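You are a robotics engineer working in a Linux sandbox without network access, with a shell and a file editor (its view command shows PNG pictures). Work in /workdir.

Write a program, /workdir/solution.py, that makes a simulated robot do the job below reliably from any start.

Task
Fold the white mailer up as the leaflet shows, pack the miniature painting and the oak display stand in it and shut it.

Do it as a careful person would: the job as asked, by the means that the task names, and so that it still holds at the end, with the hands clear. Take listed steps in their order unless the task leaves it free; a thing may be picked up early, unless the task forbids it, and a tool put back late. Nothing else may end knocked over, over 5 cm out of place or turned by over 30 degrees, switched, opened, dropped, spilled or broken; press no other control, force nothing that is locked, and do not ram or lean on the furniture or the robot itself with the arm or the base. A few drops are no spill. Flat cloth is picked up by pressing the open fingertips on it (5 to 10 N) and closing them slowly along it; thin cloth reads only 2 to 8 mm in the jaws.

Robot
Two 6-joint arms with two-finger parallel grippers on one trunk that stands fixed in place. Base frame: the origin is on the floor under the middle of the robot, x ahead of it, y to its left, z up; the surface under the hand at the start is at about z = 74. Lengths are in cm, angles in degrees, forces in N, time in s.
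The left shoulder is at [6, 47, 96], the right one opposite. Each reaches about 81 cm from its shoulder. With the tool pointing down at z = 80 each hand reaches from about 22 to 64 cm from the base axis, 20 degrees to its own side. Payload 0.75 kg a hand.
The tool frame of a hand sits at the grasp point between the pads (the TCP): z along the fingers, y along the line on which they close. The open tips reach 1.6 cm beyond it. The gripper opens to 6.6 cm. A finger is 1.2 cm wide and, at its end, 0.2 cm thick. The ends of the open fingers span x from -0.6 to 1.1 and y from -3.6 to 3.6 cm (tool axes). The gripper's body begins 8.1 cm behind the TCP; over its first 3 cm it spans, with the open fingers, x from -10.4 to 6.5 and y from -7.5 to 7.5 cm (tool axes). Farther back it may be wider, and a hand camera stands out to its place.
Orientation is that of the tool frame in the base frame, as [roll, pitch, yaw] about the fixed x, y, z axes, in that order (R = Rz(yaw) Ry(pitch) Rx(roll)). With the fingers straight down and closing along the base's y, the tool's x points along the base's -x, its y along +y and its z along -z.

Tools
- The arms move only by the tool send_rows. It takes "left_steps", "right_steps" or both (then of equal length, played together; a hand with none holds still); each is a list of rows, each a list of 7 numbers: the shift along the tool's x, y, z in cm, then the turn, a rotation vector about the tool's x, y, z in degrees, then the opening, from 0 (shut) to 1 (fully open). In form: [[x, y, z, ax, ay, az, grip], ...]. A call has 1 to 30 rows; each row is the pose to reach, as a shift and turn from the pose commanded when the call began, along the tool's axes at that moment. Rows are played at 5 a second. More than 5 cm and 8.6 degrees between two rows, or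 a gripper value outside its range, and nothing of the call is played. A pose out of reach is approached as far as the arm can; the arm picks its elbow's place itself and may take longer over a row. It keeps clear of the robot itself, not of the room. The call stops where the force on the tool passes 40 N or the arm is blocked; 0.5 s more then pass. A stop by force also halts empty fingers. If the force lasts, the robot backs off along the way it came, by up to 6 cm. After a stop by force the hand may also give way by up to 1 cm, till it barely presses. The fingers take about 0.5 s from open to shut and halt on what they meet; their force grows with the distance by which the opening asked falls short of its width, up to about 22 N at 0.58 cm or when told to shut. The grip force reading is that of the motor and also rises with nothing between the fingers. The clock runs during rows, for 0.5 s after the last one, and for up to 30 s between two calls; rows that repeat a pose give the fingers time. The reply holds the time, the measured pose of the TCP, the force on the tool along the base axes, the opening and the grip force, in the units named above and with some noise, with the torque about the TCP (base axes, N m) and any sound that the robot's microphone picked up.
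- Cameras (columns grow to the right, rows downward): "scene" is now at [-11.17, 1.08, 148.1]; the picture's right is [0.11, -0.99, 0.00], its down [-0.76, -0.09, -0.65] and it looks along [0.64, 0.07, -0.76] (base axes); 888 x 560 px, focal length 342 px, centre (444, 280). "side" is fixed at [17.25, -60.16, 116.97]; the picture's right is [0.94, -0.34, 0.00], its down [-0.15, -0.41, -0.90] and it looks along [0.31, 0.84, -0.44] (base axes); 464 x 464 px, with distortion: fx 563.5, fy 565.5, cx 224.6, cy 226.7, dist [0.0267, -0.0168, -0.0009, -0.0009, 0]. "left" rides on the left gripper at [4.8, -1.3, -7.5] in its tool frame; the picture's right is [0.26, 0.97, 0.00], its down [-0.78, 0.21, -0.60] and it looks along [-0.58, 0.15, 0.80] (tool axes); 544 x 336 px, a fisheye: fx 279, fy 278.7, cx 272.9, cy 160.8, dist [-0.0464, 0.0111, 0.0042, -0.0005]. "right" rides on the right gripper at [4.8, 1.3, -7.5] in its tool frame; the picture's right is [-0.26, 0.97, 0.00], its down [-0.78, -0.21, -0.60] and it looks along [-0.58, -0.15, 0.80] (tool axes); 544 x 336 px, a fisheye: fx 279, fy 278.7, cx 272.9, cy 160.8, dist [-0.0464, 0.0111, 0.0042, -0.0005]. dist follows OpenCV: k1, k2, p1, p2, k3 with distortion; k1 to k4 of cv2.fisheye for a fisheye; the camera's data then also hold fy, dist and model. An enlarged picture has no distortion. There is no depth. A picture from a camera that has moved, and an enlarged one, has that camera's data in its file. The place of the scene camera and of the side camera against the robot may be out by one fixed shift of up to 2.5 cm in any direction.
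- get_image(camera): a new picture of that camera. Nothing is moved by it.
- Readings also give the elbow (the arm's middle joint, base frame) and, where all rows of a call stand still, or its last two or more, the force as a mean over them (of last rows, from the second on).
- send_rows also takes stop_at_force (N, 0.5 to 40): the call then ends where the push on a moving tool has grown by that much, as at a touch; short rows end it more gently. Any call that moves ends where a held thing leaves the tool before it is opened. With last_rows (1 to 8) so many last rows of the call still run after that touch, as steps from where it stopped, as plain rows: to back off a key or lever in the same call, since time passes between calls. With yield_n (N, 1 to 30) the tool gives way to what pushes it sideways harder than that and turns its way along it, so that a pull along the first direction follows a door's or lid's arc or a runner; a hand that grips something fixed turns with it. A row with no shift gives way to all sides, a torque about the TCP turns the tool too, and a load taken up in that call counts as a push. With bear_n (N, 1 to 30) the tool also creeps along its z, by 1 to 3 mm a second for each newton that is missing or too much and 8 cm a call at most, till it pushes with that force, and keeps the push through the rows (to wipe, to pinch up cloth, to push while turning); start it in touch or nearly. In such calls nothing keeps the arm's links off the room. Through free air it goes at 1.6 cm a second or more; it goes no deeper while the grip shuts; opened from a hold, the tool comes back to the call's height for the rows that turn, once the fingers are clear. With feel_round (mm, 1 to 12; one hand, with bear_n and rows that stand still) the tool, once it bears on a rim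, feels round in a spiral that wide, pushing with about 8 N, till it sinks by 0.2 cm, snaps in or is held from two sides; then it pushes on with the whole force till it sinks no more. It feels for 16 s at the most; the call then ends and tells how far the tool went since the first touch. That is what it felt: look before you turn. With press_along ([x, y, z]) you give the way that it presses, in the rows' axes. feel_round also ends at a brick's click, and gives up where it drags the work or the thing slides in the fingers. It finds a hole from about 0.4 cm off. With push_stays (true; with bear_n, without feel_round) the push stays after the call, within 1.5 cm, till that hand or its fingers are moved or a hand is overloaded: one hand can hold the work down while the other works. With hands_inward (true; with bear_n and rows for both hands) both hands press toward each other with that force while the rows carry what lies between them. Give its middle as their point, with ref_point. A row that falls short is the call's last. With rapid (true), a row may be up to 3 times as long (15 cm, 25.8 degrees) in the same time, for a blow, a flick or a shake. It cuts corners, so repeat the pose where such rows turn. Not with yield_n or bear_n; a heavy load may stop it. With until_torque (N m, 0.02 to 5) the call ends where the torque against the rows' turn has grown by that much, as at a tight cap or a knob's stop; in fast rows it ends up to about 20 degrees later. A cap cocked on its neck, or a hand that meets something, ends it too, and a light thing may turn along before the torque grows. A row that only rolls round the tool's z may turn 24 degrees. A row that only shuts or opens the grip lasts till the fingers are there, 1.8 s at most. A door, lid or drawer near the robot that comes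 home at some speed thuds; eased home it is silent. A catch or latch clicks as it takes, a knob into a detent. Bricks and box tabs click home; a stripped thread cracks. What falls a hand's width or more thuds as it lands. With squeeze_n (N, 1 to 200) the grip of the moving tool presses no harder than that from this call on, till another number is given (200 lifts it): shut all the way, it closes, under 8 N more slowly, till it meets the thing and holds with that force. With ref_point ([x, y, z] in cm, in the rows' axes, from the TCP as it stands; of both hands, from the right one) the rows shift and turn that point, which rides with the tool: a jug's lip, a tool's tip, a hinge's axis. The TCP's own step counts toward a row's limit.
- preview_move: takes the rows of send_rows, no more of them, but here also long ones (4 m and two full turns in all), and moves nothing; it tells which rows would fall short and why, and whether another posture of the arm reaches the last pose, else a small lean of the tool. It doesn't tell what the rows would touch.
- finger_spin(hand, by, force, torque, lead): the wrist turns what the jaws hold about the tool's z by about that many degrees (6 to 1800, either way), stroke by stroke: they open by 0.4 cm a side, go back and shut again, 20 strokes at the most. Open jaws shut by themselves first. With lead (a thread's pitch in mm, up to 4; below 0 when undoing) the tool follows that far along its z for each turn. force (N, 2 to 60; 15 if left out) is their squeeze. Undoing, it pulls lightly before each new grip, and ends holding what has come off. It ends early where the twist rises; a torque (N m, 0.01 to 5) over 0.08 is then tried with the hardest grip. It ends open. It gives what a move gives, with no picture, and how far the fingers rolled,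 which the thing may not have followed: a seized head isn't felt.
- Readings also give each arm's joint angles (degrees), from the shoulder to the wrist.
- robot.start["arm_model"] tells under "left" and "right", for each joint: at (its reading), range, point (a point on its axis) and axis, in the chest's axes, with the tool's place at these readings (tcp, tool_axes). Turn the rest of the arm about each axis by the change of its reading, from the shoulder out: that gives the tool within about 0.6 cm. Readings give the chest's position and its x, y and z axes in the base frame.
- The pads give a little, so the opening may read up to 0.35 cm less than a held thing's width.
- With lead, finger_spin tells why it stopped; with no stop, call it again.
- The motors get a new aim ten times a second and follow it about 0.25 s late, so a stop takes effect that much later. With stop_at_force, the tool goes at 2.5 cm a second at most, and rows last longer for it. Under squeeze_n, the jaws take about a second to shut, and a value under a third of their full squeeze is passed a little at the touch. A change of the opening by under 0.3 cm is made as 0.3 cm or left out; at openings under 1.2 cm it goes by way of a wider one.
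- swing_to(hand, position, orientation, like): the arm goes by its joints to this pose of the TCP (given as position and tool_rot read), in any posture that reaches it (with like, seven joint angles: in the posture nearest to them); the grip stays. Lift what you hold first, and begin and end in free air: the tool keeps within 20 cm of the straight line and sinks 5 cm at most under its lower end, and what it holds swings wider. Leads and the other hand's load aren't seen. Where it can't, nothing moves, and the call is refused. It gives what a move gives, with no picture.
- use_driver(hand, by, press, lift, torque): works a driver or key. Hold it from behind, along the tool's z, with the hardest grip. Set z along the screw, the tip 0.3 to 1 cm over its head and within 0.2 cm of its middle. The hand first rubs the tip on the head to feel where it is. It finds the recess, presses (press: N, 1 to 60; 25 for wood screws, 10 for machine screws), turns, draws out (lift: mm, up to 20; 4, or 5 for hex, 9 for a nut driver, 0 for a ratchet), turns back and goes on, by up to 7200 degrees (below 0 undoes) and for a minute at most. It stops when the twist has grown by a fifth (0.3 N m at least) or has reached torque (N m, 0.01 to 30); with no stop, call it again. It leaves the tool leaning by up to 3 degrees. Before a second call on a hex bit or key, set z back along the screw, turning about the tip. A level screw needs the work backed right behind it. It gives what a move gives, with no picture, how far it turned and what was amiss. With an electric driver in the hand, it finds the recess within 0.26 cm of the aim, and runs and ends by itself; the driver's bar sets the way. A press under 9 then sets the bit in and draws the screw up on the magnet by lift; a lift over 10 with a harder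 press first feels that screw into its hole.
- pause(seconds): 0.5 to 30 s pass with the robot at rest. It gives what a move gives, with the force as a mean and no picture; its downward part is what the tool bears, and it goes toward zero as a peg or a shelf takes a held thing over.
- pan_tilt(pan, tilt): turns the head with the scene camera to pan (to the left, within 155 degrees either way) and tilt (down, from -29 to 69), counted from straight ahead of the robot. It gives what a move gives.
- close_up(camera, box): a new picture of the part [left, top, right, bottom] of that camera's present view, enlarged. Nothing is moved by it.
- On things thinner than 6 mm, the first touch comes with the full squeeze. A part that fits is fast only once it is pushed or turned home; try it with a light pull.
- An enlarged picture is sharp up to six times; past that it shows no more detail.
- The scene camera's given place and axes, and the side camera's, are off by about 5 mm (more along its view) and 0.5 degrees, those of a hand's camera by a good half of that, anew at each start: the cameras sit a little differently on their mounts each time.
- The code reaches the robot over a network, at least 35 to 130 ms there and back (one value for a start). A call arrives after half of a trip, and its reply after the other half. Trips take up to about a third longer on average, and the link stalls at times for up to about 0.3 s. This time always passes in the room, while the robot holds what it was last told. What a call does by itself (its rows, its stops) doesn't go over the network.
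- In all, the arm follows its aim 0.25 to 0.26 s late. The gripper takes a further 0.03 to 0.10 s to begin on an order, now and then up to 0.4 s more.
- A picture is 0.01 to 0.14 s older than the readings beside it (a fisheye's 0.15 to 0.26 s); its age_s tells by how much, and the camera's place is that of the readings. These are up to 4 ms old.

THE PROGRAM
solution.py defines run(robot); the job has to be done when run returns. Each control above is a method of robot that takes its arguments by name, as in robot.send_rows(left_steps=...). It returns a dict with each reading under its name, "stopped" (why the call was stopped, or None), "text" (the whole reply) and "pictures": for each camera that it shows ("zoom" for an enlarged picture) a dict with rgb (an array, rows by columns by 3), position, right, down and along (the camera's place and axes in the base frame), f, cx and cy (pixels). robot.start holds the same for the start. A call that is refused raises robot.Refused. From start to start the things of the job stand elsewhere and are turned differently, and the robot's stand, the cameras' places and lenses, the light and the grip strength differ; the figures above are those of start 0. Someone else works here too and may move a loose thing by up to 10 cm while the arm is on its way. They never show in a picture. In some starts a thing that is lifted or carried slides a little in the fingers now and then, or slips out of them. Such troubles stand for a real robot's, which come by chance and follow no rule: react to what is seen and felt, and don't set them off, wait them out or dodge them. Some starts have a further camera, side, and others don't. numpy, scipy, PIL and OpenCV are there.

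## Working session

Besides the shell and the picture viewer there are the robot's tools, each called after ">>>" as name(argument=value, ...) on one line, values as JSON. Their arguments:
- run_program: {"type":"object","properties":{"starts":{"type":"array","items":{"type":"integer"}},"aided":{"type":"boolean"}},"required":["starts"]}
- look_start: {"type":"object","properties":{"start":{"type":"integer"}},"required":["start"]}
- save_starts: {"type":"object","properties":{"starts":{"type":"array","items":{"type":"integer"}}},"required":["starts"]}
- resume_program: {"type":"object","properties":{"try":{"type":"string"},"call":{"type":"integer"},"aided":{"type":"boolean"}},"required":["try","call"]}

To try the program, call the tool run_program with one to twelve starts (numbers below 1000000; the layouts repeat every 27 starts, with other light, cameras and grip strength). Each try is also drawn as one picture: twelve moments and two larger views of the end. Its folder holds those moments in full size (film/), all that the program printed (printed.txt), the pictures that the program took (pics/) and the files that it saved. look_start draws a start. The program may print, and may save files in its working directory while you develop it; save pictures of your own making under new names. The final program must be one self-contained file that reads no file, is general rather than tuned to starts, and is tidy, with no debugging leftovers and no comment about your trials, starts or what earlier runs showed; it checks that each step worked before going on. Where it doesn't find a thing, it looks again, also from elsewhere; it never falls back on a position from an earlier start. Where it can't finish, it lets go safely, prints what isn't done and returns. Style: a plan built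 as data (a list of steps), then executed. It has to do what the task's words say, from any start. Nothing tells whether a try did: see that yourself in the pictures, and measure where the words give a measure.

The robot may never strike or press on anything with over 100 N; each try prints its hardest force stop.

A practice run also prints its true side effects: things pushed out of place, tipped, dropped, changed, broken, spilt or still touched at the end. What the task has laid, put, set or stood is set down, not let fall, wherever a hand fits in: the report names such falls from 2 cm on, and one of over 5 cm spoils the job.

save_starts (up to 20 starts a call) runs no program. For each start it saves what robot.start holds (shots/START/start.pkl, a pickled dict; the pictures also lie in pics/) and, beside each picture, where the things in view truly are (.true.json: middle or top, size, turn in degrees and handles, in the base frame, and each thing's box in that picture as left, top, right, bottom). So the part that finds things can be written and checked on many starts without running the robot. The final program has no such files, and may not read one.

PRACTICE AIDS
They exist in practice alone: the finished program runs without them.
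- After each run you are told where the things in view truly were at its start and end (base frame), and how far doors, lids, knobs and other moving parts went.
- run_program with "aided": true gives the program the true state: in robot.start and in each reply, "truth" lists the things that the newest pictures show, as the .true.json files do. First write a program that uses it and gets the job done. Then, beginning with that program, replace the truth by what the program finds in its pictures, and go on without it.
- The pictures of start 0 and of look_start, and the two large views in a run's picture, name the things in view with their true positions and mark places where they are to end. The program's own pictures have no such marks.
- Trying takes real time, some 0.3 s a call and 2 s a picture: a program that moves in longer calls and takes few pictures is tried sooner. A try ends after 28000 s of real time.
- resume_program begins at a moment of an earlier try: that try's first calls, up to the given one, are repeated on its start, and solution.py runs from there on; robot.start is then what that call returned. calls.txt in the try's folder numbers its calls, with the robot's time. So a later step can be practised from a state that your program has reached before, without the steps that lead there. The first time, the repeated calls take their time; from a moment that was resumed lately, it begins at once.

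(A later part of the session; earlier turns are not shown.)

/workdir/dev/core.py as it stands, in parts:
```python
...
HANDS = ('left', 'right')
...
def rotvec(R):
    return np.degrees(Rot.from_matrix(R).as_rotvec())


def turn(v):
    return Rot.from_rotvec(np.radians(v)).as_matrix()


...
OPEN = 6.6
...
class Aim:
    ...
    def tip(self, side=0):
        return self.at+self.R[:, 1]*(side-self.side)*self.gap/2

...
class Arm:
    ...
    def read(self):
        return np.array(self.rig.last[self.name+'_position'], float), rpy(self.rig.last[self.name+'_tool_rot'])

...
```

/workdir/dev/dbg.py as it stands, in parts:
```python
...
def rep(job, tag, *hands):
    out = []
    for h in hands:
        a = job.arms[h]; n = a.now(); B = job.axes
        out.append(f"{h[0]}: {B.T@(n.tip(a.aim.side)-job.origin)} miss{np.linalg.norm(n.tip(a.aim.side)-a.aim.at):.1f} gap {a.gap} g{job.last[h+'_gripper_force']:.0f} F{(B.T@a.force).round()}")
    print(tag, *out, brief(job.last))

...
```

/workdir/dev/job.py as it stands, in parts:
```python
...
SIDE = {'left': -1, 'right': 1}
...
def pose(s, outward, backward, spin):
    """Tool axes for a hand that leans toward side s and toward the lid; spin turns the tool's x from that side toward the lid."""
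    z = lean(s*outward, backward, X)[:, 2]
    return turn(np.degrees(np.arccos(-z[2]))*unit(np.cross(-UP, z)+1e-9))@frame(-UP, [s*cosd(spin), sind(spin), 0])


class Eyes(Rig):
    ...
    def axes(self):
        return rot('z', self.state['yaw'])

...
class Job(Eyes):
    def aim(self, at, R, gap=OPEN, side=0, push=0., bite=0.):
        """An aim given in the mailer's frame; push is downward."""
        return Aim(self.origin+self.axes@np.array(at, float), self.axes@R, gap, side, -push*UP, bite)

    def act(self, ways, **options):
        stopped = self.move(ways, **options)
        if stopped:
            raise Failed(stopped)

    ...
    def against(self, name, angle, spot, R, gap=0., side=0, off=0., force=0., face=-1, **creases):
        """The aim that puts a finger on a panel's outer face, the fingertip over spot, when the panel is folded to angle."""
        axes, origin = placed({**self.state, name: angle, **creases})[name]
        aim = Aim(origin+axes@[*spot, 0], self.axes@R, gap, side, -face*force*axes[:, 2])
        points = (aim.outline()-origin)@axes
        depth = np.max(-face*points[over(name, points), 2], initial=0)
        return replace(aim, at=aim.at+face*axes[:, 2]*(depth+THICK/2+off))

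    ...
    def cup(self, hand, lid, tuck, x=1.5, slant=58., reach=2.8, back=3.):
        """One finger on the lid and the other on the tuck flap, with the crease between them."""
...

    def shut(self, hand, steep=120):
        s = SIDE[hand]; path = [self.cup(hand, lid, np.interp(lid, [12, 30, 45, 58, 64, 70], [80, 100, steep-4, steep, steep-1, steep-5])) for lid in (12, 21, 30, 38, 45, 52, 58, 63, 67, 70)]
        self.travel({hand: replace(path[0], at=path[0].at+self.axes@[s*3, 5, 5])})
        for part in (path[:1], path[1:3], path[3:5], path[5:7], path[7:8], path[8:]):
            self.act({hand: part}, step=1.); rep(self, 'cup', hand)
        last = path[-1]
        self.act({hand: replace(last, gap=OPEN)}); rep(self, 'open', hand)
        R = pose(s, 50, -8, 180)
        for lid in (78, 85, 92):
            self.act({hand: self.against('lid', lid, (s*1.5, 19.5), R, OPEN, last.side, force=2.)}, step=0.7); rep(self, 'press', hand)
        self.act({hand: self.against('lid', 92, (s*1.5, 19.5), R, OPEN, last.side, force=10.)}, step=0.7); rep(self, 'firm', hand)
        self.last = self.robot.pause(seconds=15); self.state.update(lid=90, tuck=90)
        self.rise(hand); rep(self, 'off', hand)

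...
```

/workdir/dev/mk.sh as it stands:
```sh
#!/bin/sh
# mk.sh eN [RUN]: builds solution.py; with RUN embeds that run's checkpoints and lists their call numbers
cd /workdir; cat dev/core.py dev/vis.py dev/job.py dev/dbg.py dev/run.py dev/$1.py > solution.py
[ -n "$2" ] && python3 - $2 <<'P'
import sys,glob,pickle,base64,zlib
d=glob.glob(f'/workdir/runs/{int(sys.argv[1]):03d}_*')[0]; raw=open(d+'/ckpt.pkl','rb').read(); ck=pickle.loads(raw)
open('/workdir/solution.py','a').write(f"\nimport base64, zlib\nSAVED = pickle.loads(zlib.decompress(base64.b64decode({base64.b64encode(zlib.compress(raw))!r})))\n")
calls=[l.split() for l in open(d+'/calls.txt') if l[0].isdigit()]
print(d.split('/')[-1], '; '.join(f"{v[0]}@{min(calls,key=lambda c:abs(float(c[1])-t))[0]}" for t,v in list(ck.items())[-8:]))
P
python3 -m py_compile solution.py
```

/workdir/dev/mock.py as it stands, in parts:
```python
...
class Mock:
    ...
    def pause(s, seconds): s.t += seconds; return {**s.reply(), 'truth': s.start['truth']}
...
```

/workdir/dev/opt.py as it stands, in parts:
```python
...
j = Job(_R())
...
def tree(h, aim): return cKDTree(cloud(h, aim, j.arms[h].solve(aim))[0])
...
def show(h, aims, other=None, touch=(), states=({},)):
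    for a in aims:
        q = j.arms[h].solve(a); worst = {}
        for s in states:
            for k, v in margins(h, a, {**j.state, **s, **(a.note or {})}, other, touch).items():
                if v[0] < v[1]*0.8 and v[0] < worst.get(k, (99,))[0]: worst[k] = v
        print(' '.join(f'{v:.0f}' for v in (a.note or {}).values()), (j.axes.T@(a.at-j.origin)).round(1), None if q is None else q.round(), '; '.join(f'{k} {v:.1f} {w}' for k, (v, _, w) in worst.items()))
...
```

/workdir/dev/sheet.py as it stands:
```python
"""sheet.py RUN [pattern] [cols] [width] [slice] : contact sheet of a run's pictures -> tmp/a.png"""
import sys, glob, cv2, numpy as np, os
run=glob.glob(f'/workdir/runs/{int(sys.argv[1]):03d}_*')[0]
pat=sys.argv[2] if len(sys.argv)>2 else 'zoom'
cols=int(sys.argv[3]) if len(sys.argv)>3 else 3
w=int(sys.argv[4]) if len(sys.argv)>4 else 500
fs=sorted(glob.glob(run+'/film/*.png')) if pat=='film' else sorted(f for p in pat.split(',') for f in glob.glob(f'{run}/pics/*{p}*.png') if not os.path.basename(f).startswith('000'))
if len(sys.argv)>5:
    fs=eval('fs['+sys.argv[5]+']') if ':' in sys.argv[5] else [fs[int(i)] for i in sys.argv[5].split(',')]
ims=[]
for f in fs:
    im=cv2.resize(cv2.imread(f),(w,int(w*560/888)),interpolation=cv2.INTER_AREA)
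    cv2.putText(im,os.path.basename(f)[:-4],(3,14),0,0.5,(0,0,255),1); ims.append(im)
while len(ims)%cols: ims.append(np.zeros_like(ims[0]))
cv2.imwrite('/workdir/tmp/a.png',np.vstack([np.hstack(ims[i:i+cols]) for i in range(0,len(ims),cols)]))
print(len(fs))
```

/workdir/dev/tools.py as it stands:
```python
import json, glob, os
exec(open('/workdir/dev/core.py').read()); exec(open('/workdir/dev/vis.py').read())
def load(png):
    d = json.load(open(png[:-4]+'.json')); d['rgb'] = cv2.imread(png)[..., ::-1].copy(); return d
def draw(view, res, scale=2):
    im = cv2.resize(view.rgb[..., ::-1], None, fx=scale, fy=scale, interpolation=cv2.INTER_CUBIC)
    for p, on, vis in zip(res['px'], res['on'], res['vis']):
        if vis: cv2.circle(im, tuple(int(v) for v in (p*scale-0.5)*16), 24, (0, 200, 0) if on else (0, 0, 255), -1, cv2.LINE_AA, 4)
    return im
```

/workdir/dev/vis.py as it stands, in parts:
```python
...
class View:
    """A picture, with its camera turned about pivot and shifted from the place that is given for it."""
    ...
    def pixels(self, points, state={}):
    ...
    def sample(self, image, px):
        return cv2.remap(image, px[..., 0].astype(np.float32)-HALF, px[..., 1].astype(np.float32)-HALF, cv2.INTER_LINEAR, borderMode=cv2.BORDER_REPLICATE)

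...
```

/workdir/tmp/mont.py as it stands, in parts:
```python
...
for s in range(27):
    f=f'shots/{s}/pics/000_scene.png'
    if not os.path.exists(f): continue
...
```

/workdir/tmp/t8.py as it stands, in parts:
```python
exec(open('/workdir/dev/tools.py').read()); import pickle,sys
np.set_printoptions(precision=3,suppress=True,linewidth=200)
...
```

>>> resume_program(try="056_start4", call=403, aided=true)

```text
start 4: the program ran to its end; ended at 1013 s after 17 calls; force stops 1, the hardest at 43 N; side effects: mailer lid is still touched; mailer flap is still touched; mailer right roll is still touched; picture: runs/057_start4/film.png
truly, at the start (base frame, cm): white mailer middle [36.2, 12.9, 74.1], turned -126.0 degrees; miniature painting middle [35.5, 42.6, 74.9], turned -35.0 degrees; white mailer inside top [36.5, 12.7, 74.3], turned -126.0 degrees; oak display stand middle [43.8, -13.6, 74.8], turned -30.0 degrees; white mailer right wall top middle [27.1, 0.2, 74.1], turned to 0.0 degrees (shut 90.0, open 0.0); white mailer right outer wall middle [29.0, 2.9, 74.1], turned to -0.0 degrees (shut 90.0, open 0.0); white mailer right inner wall middle [25.2, -2.4, 74.1], turned to 0.0 degrees (shut 90.0, open 0.0); white mailer right back ear middle [36.4, -1.4, 74.1], turned to 0.0 degrees (shut 90.0, open 0.0); white mailer right front ear middle [22.6, 8.5, 74.1], turned to -0.0 degrees (shut 90.0, open 0.0); white mailer right lid wing middle [44.1, -5.5, 74.1], turned to 0.0 degrees (shut 90.0, open 0.0); white mailer back wall middle [43.2, 7.9, 74.1], turned to -0.0 degrees (shut 90.0, open 0.0); white mailer front wall middle [29.2, 17.9, 74.1], turned to 0.0 degrees (shut 90.0, open 0.0); white mailer lid middle [50.1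, 3.0, 74.1], turned to -0.0 degrees (shut 90.0, open 0.0); white mailer left front ear middle [36.0, 27.2, 74.1], turned to -0.0 degrees (shut 90.0, open 0.0); white mailer left inner wall middle [47.2, 28.2, 74.1], turned to 0.0 degrees (shut 90.0, open 0.0); white mailer left wall top middle [45.3, 25.6, 74.1], turned to 0.0 degrees (shut 90.0, open 0.0)
truly, at the end (base frame, cm): white mailer middle [36.3, 4.4, 74.1], turned -81.0 degrees; miniature painting middle [36.0, 7.8, 75.2], turned -171.0 degrees; white mailer inside top [36.7, 4.5, 74.3], turned -81.0 degrees; oak display stand middle [37.6, 1.8, 75.1], turned 10.0 degrees; white mailer right wall top middle [37.7, -4.4, 80.1], turned to 81.3 degrees (shut 90.0, open 0.0); white mailer right lid wing middle [37.8, -3.4, 82.9], turned to 97.8 degrees (shut 90.0, open 0.0); white mailer tuck flap middle [32.7, 3.8, 86.7], turned to 88.5 degrees (shut 90.0, open 0.0); white mailer right outer wall middle [37.8, -4.8, 77.1], turned to 90.5 degrees (shut 90.0, open 0.0); white mailer right inner wall middle [37.7, -4.1, 77.2], turned to 97.9 degrees (shut 90.0, open 0.0); white mailer lid middle [38.2, 4.7, 84.2], turned to 39.4 degrees (shut 90.0, open 0.0); white mailer right front ear middle [34.6, -4.9, 77.0], turned to 91.0 degrees (shut 90.0, open 0.0); white mailer left lid wing middle [35.3, 12.3, 82.9], turned to 96.0 degrees (shut 90.0, open 0.0); white mailer left wall top middle [34.9, 13.3, 80.1], turned to 80.0 degrees (shut 90.0, open 0.0); white mailer front wall middle [30.7, 3.5, 77.1], turned to 89.4 degrees (shut 90.0, open 0.0); white mailer left inner wall middle [34.9, 12.9, 77.3], turned to 99.2 degrees (shut 90.0, open 0.0); white mailer left front ear middle [31.7, 12.8, 77.0],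 turned to 89.5 degrees (shut 90.0, open 0.0)
truly, parts that move: white mailer right wall top turns from 90 (shut) to 0 (open) degrees: 0 at the start, 0 to 81.3 on the way, 81.3 at the end; white mailer right outer wall turns from 90 (shut) to 0 (open) degrees: -0 at the start, -0 to 90.5 on the way, 90.5 at the end; white mailer right inner wall turns from 90 (shut) to 0 (open) degrees: 0 at the start, 0 to 99.7 on the way, 97.9 at the end; white mailer right back ear turns from 90 (shut) to 0 (open) degrees: 0 at the start, 0 to 0 on the way, 0 at the end; white mailer right front ear turns from 90 (shut) to 0 (open) degrees: -0 at the start, -0 to 91 on the way, 91 at the end; white mailer right lid wing turns from 90 (shut) to 0 (open) degrees: 0 at the start, 0 to 163.5 on the way, 97.8 at the end; white mailer back wall turns from 90 (shut) to 0 (open) degrees: -0 at the start, -0 to 91.3 on the way, 91.3 at the end; white mailer front wall turns from 90 (shut) to 0 (open) degrees: 0 at the start, 0 to 90.2 on the way, 89.4 at the end
resumed after wings 983.9 986.0
== shut
look right [ 0.1   0.49  0.03 -0.12 -0.1   0.26] [ 36.75   4.79 -83.87] lid=-1~1 tuck=47~1 left wing=99~2 right wing=96~2 74/200
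on side r: [9.   0.98 6.37] miss0.1 gap 0.0 g0 F[ 3. -0. 14.] box 36.6,4.7,-83 LbE=90 Lin=99 LlidW=96 Ltop=80 Rin=100 RlidW=98 Rout=90 Rtop=80 b=90 f=90 tuck=48
cup l: [-1.52  4.61 14.22] miss0.3 gap 5.11 g1 F[-0.  4.  6.] box 36.6,4.7,-83 lid=11 tuck=73
cup l: [-1.39  2.07 13.52] miss0.4 gap 4.56 g1 F[ 7.  9. -3.] box 36.6,4.7,-83 Lout=90 lid=29 tuck=93
cup l: [-1.24 -0.1  12.14] miss0.5 gap 3.7 g2 F[1. 1. 3.] box 36.6,4.7,-83 LfE=90 lid=45 tuck=111
cup l: [-1.22 -1.35 10.83] miss0.6 gap 3.68 g1 F[2. 0. 8.] box 36.6,4.7,-83 lid=58
cup l: [-1.2  -1.67 10.24] miss0.6 gap 3.56 g2 F[2. 0. 8.] box 36.6,4.7,-83 lid=62 tuck=114
cup l: [-1.41 -1.9   9.45] miss0.4 gap 3.7 g5 F[5. 4. 6.] box 36.6,4.7,-83 lid=67
open l: [-1.45 -1.24  9.82] miss0.8 gap 6.61 g0 F[7. 8. 6.] box 36.6,4.7,-83 lid=63 tuck=88
press l: [-1.14  0.25 11.95] miss4.4 gap 6.64 g1 F[-18.  -0.  16.] box 36.3,4.4,-81 lid=41 tuck=86
  ! ['stopped in row 2 (left hand): the force on the tool passed its limit at 43 N (the readings are from after the stop); the commanded pose is now the measured one']
FAILED stopped in row 2 (left hand): the force on the tool passed its limit at 43 N (the readings are from after the stop); the commanded pose is now the measured one
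```

```bash
cd /workdir; ls runs/057_start4/pics runs/057_start4/film; python3 dev/sheet.py 57 zoom 1 888
```

```text
runs/057_start4/film:
00_737s.png
01_778s.png
02_778s.png
03_820s.png
04_864s.png
05_912s.png
06_912s.png
07_962s.png
08_986s.png
09_1013s.png
10_1013s.png
11_1013s.png

runs/057_start4/pics:
464_scene.json
464_scene.png
466_right.json
466_right.png
479_scene.json
479_scene.png
480_zoom.json
480_zoom.png
1
```

View /workdir/tmp/a.png

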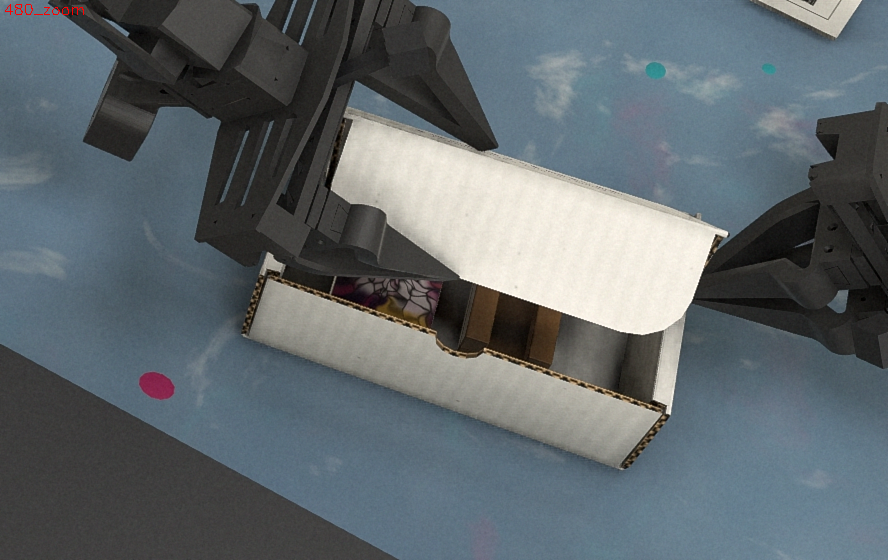

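```bash
cd /workdir; python3 - <<'E'
s=open('dev/job.py').read()
a=s.index("        last = path[-1]\n        self.act({hand: replace(last, gap=OPEN)})"); b=s.index("        self.last = self.robot.pause(seconds=15)")
s=s[:a]+'''        for part in self.lid_path(hand, path[-1]):
            self.act({hand: part}, step=0.7); rep(self, 'press', hand)
'''+s[b:]
s=s.replace("    def shut(self", '''    def lid_path(self, hand, cupped):
        """The finger on the lid presses it home, while the other rolls away from the tuck flap and over the front wall."""
        s = SIDE[hand]; A, B = self.axes.T@cupped.R, pose(s, 50, -8, 180)
        return [replace(self.against('lid', lid, (s*1.5, 19.5), A@turn(f*rotvec(A.T@B)), gap, cupped.side, force=force), note=dict(lid=lid, tuck=np.interp(lid, [70, 90], [105, 90])))
                for lid, f, gap, force in ((72, 0.45, 4.1, 2), (74, 0.85, 5., 2), (77, 1, OPEN, 2), (85, 1, OPEN, 2), (91, 1, OPEN, 3), (91, 1, OPEN, 10))]

    def shut(self''')
open('dev/job.py','w').write(s)
E
cat > tmp/t11.py <<'E'
exec(open('/workdir/dev/opt.py').read())
j.state=dict(x=36.5,y=5.,yaw=-85,front=90,back=90,tuck=50,**{f'{h} {k}':90 for h in HANDS for k in ('front ear','back ear','outer','top','inner','wing')})
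R=pose(1,45,0,-90); other=tree('right',j.aim([9.05,1,6.3],R,0))
c=j.cup('left',70,115)
for a in [c]+j.lid_path('left',c):
    show('left',[a],other,touch=('lid',)); print('   gap',round(a.gap,2), (j.axes.T@(a.tip(-a.side)-j.origin)).round(2))
E
python3 tmp/t11.py; sh dev/mk.sh e8 56
```

```text
70 115 [-1.5 -1.7  9.1] [ 50.  29. 131. 161.  45. -33.] front/f 0.3 finger; tuck/f 0.0 finger
   gap 3.77 [-1.5  -4.77  6.97]
72 104 [-1.5 -1.8  9. ] [ 49.  25. 129. 148.  34. -10.] tuck/f 0.3 finger
   gap 4.1 [-1.46 -5.57  7.45]
74 102 [-1.5 -1.8  8.7] [ 48.  23. 126. 128.  27.  18.] 
   gap 5.0 [-1.35 -6.78  7.9 ]
77 100 [-1.5 -2.   8.4] [ 49.  23. 126. 122.  27.  28.] 
   gap 6.6 [-1.22 -8.54  7.76]
85 94 [-1.5 -2.2  7.3] [ 49.  25. 126. 126.  28.  25.] 
   gap 6.6 [-1.22 -8.79  6.69]
91 90 [-1.5 -2.3  6.5] [ 49.  26. 126. 128.  28.  22.] 
   gap 6.6 [-1.22 -8.88  5.86]
91 90 [-1.5 -2.3  6.5] [ 49.  26. 126. 128.  28.  22.] 
   gap 6.6 [-1.22 -8.88  5.86]
056_start4 out@292; packL@312; packR@331; tuck@348; bendR@370; bendL@391; wings@403; shut@431
```

>>> resume_program(try="056_start4", call=403, aided=true)

```text
start 4: the program ran to its end; ended at 1044 s after 28 calls; force stops 0; side effects: none; picture: runs/058_start4/film.png
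truly, at the start (base frame, cm): white mailer middle [36.2, 12.9, 74.1], turned -126.0 degrees; miniature painting middle [35.5, 42.6, 74.9], turned -35.0 degrees; white mailer inside top [36.5, 12.7, 74.3], turned -126.0 degrees; oak display stand middle [43.8, -13.6, 74.8], turned -30.0 degrees; white mailer right wall top middle [27.1, 0.2, 74.1], turned to 0.0 degrees (shut 90.0, open 0.0); white mailer right outer wall middle [29.0, 2.9, 74.1], turned to -0.0 degrees (shut 90.0, open 0.0); white mailer right inner wall middle [25.2, -2.4, 74.1], turned to 0.0 degrees (shut 90.0, open 0.0); white mailer right back ear middle [36.4, -1.4, 74.1], turned to 0.0 degrees (shut 90.0, open 0.0); white mailer right front ear middle [22.6, 8.5, 74.1], turned to -0.0 degrees (shut 90.0, open 0.0); white mailer right lid wing middle [44.1, -5.5, 74.1], turned to 0.0 degrees (shut 90.0, open 0.0); white mailer back wall middle [43.2, 7.9, 74.1], turned to -0.0 degrees (shut 90.0, open 0.0); white mailer front wall middle [29.2, 17.9, 74.1], turned to 0.0 degrees (shut 90.0, open 0.0); white mailer lid middle [50.1, 3.0, 74.1], turned to -0.0 degrees (shut 90.0, open 0.0); white mailer left front ear middle [36.0, 27.2, 74.1], turned to -0.0 degrees (shut 90.0, open 0.0); white mailer left inner wall middle [47.2, 28.2, 74.1], turned to 0.0 degrees (shut 90.0, open 0.0); white mailer left wall top middle [45.3, 25.6, 74.1], turned to 0.0 degrees (shut 90.0, open 0.0)
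truly, at the end (base frame, cm): white mailer middle [36.6, 4.7, 74.1], turned -84.0 degrees; miniature painting middle [36.4, 8.1, 75.2], turned -173.0 degrees; oak display stand middle [37.8, 2.1, 75.1], turned 7.0 degrees; white mailer left wall top middle [35.6, 13.7, 80.1], turned to 80.0 degrees (shut 90.0, open 0.0); white mailer left outer wall middle [35.6, 14.0, 77.1], turned to 89.6 degrees (shut 90.0, open 0.0); white mailer left inner wall middle [35.6, 13.3, 77.3], turned to 99.2 degrees (shut 90.0, open 0.0); white mailer left lid wing middle [35.8, 12.7, 77.7], turned to 96.0 degrees (shut 90.0, open 0.0); white mailer left front ear middle [32.4, 13.4, 77.0], turned to 89.5 degrees (shut 90.0, open 0.0); white mailer right wall top middle [37.6, -4.2, 80.1], turned to 79.8 degrees (shut 90.0, open 0.0); white mailer right outer wall middle [37.6, -4.5, 77.1], turned to 89.6 degrees (shut 90.0, open 0.0); white mailer right front ear middle [34.4, -4.6, 77.0], turned to 89.5 degrees (shut 90.0, open 0.0); paint rag middle [53.6, -49.8, 92.3], its own corners [[53.4, -51.4, 91.4], [46.8, -59.9, 91.1], [40.6, -44.0, 91.6], [64.3, -41.1, 91.3]], 49% lying open; white mailer right inner wall middle [37.5, -3.8, 77.3], turned to 99.4 degrees (shut 90.0, open 0.0); white mailer right lid wing middle [37.5, -3.2, 77.7], turned to 94.5 degrees (shut 90.0, open 0.0); white mailer lid middle [36.6, 4.7, 79.8], turned to 91.2 degrees (shut 90.0, open 0.0); white mailer back wall middle [42.1, 5.4, 77.1], turned to 91.2 degrees (shut 90.0, open 0.0)
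truly, parts that move: white mailer right wall top turns from 90 (shut) to 0 (open) degrees: 0 at the start, 0 to 79.8 on the way, 79.8 at the end; white mailer right outer wall turns from 90 (shut) to 0 (open) degrees: -0 at the start, -0 to 89.9 on the way, 89.6 at the end; white mailer right inner wall turns from 90 (shut) to 0 (open) degrees: 0 at the start, 0 to 99.5 on the way, 99.4 at the end; white mailer right back ear turns from 90 (shut) to 0 (open) degrees: 0 at the start, 0 to 0 on the way, 0 at the end; white mailer right front ear turns from 90 (shut) to 0 (open) degrees: -0 at the start, -0 to 89.5 on the way, 89.5 at the end; white mailer right lid wing turns from 90 (shut) to 0 (open) degrees: 0 at the start, 0 to 97.9 on the way, 94.5 at the end; white mailer back wall turns from 90 (shut) to 0 (open) degrees: -0 at the start, -0 to 91.3 on the way, 91.2 at the end; white mailer front wall turns from 90 (shut) to 0 (open) degrees: 0 at the start, 0 to 90.2 on the way, 89.2 at the end
resumed after wings 983.9 986.0
== shut
look right [ 0.1   0.5  -0.03 -0.03  0.01  0.12] [ 36.72   4.77 -83.73] lid=-1~1 tuck=47~1 left wing=98~2 right wing=96~2 74/201
on side r: [8.98 1.12 6.37] miss0.2 gap 0.0 g0 F[ 2. -2. 13.] box 36.6,4.7,-83 LbE=90 Lin=99 LlidW=96 Ltop=80 Rin=100 RlidW=98 Rout=90 Rtop=80 b=90 f=90 tuck=48
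cup l: [-1.5   4.58 14.25] miss0.3 gap 5.1 g1 F[-1.  4.  7.] box 36.6,4.7,-83 lid=11 tuck=73
cup l: [-1.38  2.06 13.51] miss0.4 gap 4.56 g1 F[ 7. 10. -2.] box 36.6,4.7,-83 Lout=90 lid=30 tuck=94
cup l: [-1.27 -0.14 12.05] miss0.5 gap 3.74 g2 F[ 1. -1.  1.] box 36.6,4.7,-83 LfE=90 lid=46 tuck=110
cup l: [-1.29 -1.21 10.88] miss0.5 gap 3.51 g5 F[ 4. -0.  8.] box 36.6,4.7,-84 RlidW=94 lid=56 tuck=116
cup l: [-1.28 -1.56 10.34] miss0.5 gap 3.44 g3 F[4. 1. 8.] box 36.6,4.7,-84 lid=61 tuck=117
cup l: [-1.33 -1.87  9.57] miss0.5 gap 3.85 g3 F[5. 3. 6.] box 36.6,4.7,-84 lid=66 tuck=112
press l: [-1.42 -1.8   8.99] miss0.1 gap 4.23 g1 F[-2. -1. -7.] box 36.6,4.7,-84 lid=71 tuck=103
press l: [-1.46 -1.81  8.81] miss0.1 gap 5.05 g1 F[-1. -0. -6.] box 36.6,4.7,-84 lid=73
press l: [-1.36 -2.06  8.35] miss0.2 gap 6.59 g0 F[-4. -0. -3.] box 36.6,4.7,-84 lid=76 tuck=100
press l: [-1.54 -2.41  7.12] miss0.3 gap 6.59 g0 F[2. 2. 8.] box 36.6,4.7,-84 lid=86 tuck=94
press l: [-1.53 -2.55  6.37] miss0.3 gap 6.59 g0 F[-5. -4. 10.] box 36.6,4.7,-84 lid=91 tuck=88
press l: [-1.53 -2.53  6.36] miss0.2 gap 6.59 g0 F[-5. -5.  7.] box 36.6,4.7,-84 
off l: [-1.43 -2.33 13.84] miss0.2 gap 6.59 g0 F[-1.  0. -8.] box 36.6,4.7,-84 
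   box 36.6,4.7,-84 RfE=90
```

```bash
cd /workdir
cp dev/job.py dev/job_ctx10.py; python3 dev/sheet.py 58 zoom 1 888; tail -32 runs/058_start4/calls.txt
```

```text
1
400 977.8 s send_rows
401 982.5 s send_rows
402 982.6 s close_up
403 986.0 s pause
404 986.1 s get_image
405 988.4 s send_rows
406 988.6 s get_image
407 990.3 s send_rows
408 991.7 s send_rows
409 997.4 s send_rows
410 999.6 s send_rows
411 1001.5 s send_rows
412 1003.9 s send_rows
413 1005.8 s send_rows
414 1006.6 s send_rows
415 1007.7 s send_rows
416 1008.9 s send_rows
417 1010.1 s send_rows
418 1011.4 s send_rows
419 1012.4 s send_rows
420 1013.5 s send_rows
421 1014.3 s send_rows
422 1029.9 s pause
423 1031.7 s send_rows
424 1033.7 s send_rows
425 1036.0 s send_rows
426 1040.9 s send_rows
427 1041.0 s get_image
428 1041.2 s close_up
429 1042.3 s pause
430 1042.5 s get_image
431 1043.6 s pause
```

View /workdir/runs/058_start4/film.png

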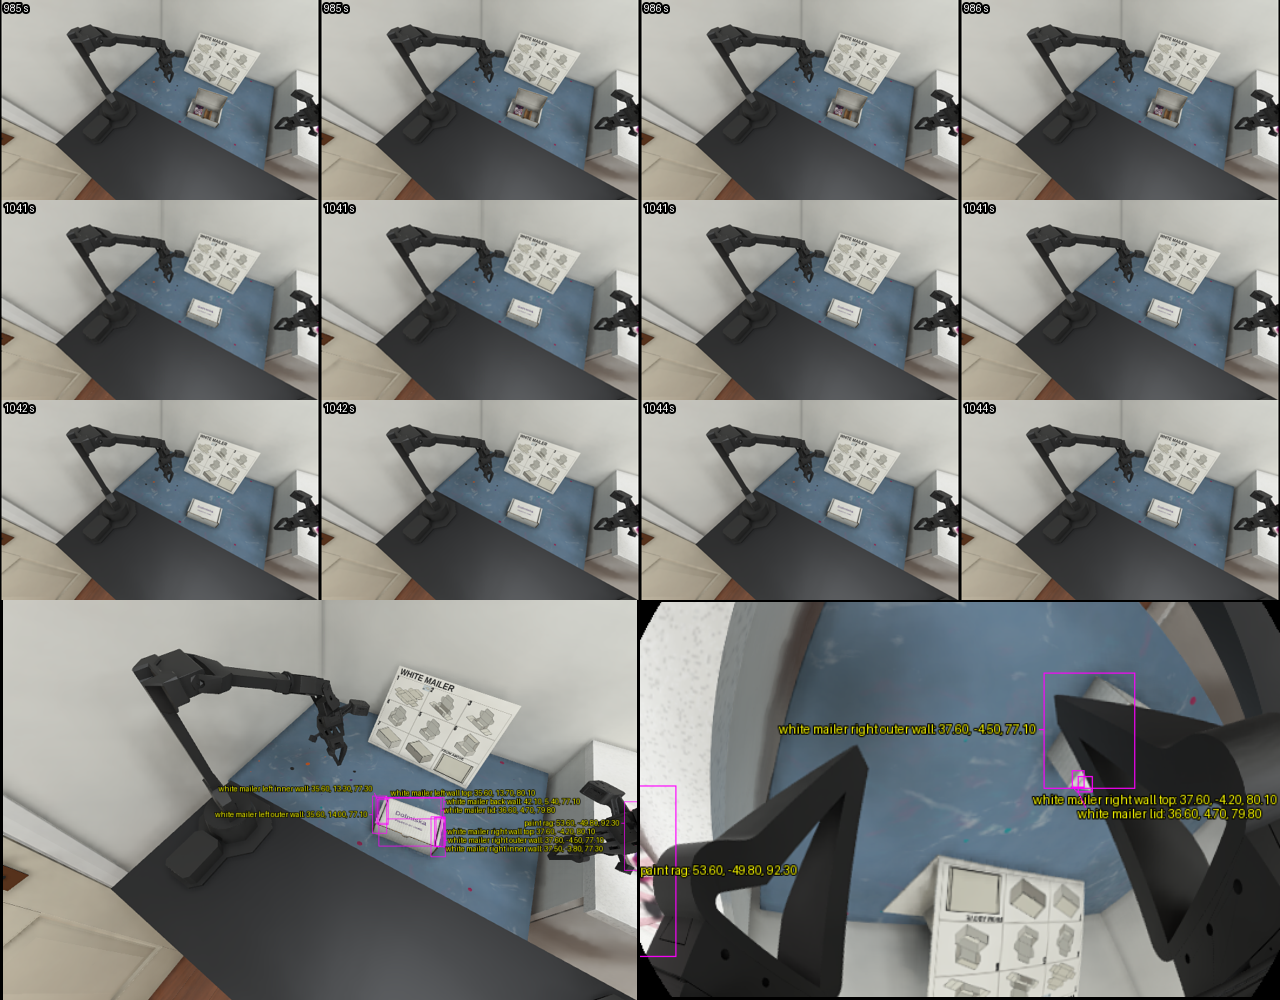

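```bash
cd /workdir; ls shots | tr '\n' ' '; ls shots/4/pics; cat shots/4/pics/000_scene.json; python3 - <<'E'
import json,glob,pickle
for d in sorted(glob.glob('shots/*'),key=lambda s:int(s.split('/')[1])):
    t=json.load(open(d+'/pics/000_scene.true.json'))
    if isinstance(t,dict): t=next(v for v in t.values() if isinstance(v,list))
    st=pickle.load(open(d+'/start.pkl','rb'))
    print(d[6:], ' | '.join(f"{x['name'][:18]} {x['centre'][0]:.0f},{x['centre'][1]:.0f},{x['yaw']:.0f}" for x in t if 'now' not in x and 'inside' not in x['name'] and 'centre' in x and 'yaw' in x), st['head pan, tilt'] if 'head pan, tilt' in st else '', [round(v) for v in st['left_position']], [round(v) for v in st['right_position']])
E
```

```text
0 1 10 11 12 13 15 16 17 18 19 2 20 21 22 23 24 25 26 3 4 5 6 7 8 9 000_left.json
000_left.png
000_left.true.json
000_right.json
000_right.png
000_right.true.json
000_scene.json
000_scene.png
000_scene.true.json
000_side.json
000_side.png
000_side.true.json
{"position": [-13.0, 4.93, 147.55], "right": [0.5391, -0.8422, 0.0], "down": [-0.672, -0.4301, -0.6028], "along": [0.5077, 0.325, -0.7979], "f": 357.5, "cx": 444.0, "cy": 280.0, "age_s": 0.103}0 white mailer 28,11,-113 | miniature painting 29,47,117 | oak display stand 42,-14,179 [6.5, 49.5] [35, 36, 99] [29, 2, 98]
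1 white mailer 36,17,-71 | miniature painting 43,49,-47 | oak display stand 44,-16,94 [3.4, 49.2] [35, 33, 99] [29, 1, 104]
2 white mailer 30,17,-62 | miniature painting 43,48,16 | oak display stand 33,-24,71 [4.8, 53.3] [36, 39, 98] [29, 3, 94]
3 white mailer 39,11,-77 | miniature painting 38,41,-121 | oak display stand 60,-11,86 | grey paint cup 45,-73,180 [5.1, 42.5] [42, 31, 98] [38, -63, 100]
4 white mailer 36,13,-126 | miniature painting 36,43,-35 | oak display stand 44,-14,-30 [32.6, 52.9] [37, 41, 106] [29, -1, 99]
5 white mailer 33,15,-57 | miniature painting 26,47,76 | oak display stand 40,-24,154 [9.1, 57.0] [38, 33, 100] [29, 2, 94]
6 white mailer 37,13,-93 | miniature painting 33,50,147 | oak display stand 33,-23,-67 [4.1, 60.7] [40, 35, 100] [35, -1, 98]
7 white mailer 31,14,-124 | miniature painting 28,44,88 | oak display stand 36,-18,41 [17.8, 59.4] [36, 45, 98] [29, 1, 100]
8 white mailer 32,16,-125 | miniature painting 41,42,-36 | oak display stand 49,-16,-32 [12.8, 61.6] [40, 42, 99] [29, -2, 106]
9 white mailer 32,19,-113 | miniature painting 32,50,41 | oak display stand 45,-13,137 [16.1, 50.3] [25, 39, 98] [29, 3, 94]
10 white mailer 31,15,-78 | miniature painting 52,41,147 | oak display stand 42,-12,-146 [3.9, 47.4] [34, 38, 101] [29, 1, 94]
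11 white mailer 34,13,-123 | miniature painting 30,42,-149 | oak display stand 40,-19,-147 [1.0, 56.2] [38, 36, 103] [35, -2, 100]
12 white mailer 30,9,-118 | miniature painting 55,37,-46 | oak display stand 27,-20,-9 [9.5, 58.0] [33, 26, 108] [29, -3, 104]
13 white mailer 30,17,-113 | miniature painting 44,50,-126 | oak display stand 30,-13,-117 [30.5, 59.0] [32, 34, 103] [29, 3, 94]
15 white mailer 31,13,-104 | miniature painting 35,47,132 | oak display stand 38,-13,-101 [14.6, 51.8] [38, 39, 102] [29, -1, 94]
16 white mailer 34,13,-111 | miniature painting 27,38,-57 | oak display stand 40,-15,-173 [-4.4, 66.6] [33, 35, 101] [29, -3, 102]
17 white mailer 29,9,-112 | miniature painting 42,37,-59 | oak display stand 39,-21,-100 [-1.4, 66.5] [39, 27, 97] [35, -2, 97]
18 white mailer 29,15,-122 | miniature painting 33,42,77 | oak display stand 41,-13,19 [24.7, 50.0] [34, 37, 107] [29, 2, 98]
19 white mailer 32,7,-110 | miniature painting 53,30,148 | oak display stand 34,-21,-28 [16.8, 50.4] [36, 21, 98] [28, -8, 106]
20 white mailer 35,17,-109 | miniature painting 43,52,-26 | oak display stand 34,-27,5 [8.1, 58.3] [32, 31, 101] [29, -2, 107]
21 white mailer 32,5,-116 | miniature painting 28,33,97 | oak display stand 45,-23,-98 [14.7, 59.7] [42, 25, 100] [34, -9, 99]
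22 white mailer 32,12,-95 | miniature painting 49,51,-148 | oak display stand 41,-15,-143 [20.1, 50.5] [35, 40, 108] [29, -2, 101]
23 white mailer 30,12,-56 | miniature painting 38,43,-68 | oak display stand 28,-10,-159 [27.8, 52.4] [36, 42, 105] [35, -3, 98]
24 white mailer 33,16,-119 | miniature painting 39,50,8 | oak display stand 35,-12,159 [7.6, 52.5] [36, 45, 99] [29, 1, 99]
25 white mailer 37,9,-58 | miniature painting 36,40,-13 | oak display stand 31,-18,99 [19.0, 57.6] [35, 23, 103] [29, -3, 106]
26 white mailer 32,16,-105 | miniature painting 35,47,-89 | oak display stand 47,-10,-176 [5.9, 48.9] [36, 44, 102] [29, 2, 94]
```

```bash
cd /workdir; cat > tmp/t12.py <<'E'
exec(open('/workdir/dev/tools.py').read())
ims=[]
for d in sorted(glob.glob('shots/*'),key=lambda s:int(s.split('/')[1])):
    v=View(load(d+'/pics/000_scene.png'))
    xs=np.arange(70,14,-0.25); ys=np.arange(66,-40,-0.25)
    P=np.stack([*np.meshgrid(xs,ys,indexing='ij'),np.full((len(xs),len(ys)),74.3)],-1)
    im=v.sample(v.rgb,v.pixels(P))[...,::-1].copy(); cv2.putText(im,d[6:],(3,16),0,0.6,(0,0,255),2); ims.append(im)
while len(ims)%4: ims.append(0*ims[0])
cv2.imwrite('tmp/a.png',np.vstack([np.hstack(ims[i:i+4]) for i in range(0,len(ims),4)]))
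E
python3 tmp/t12.py
```

```text
(no output)
```

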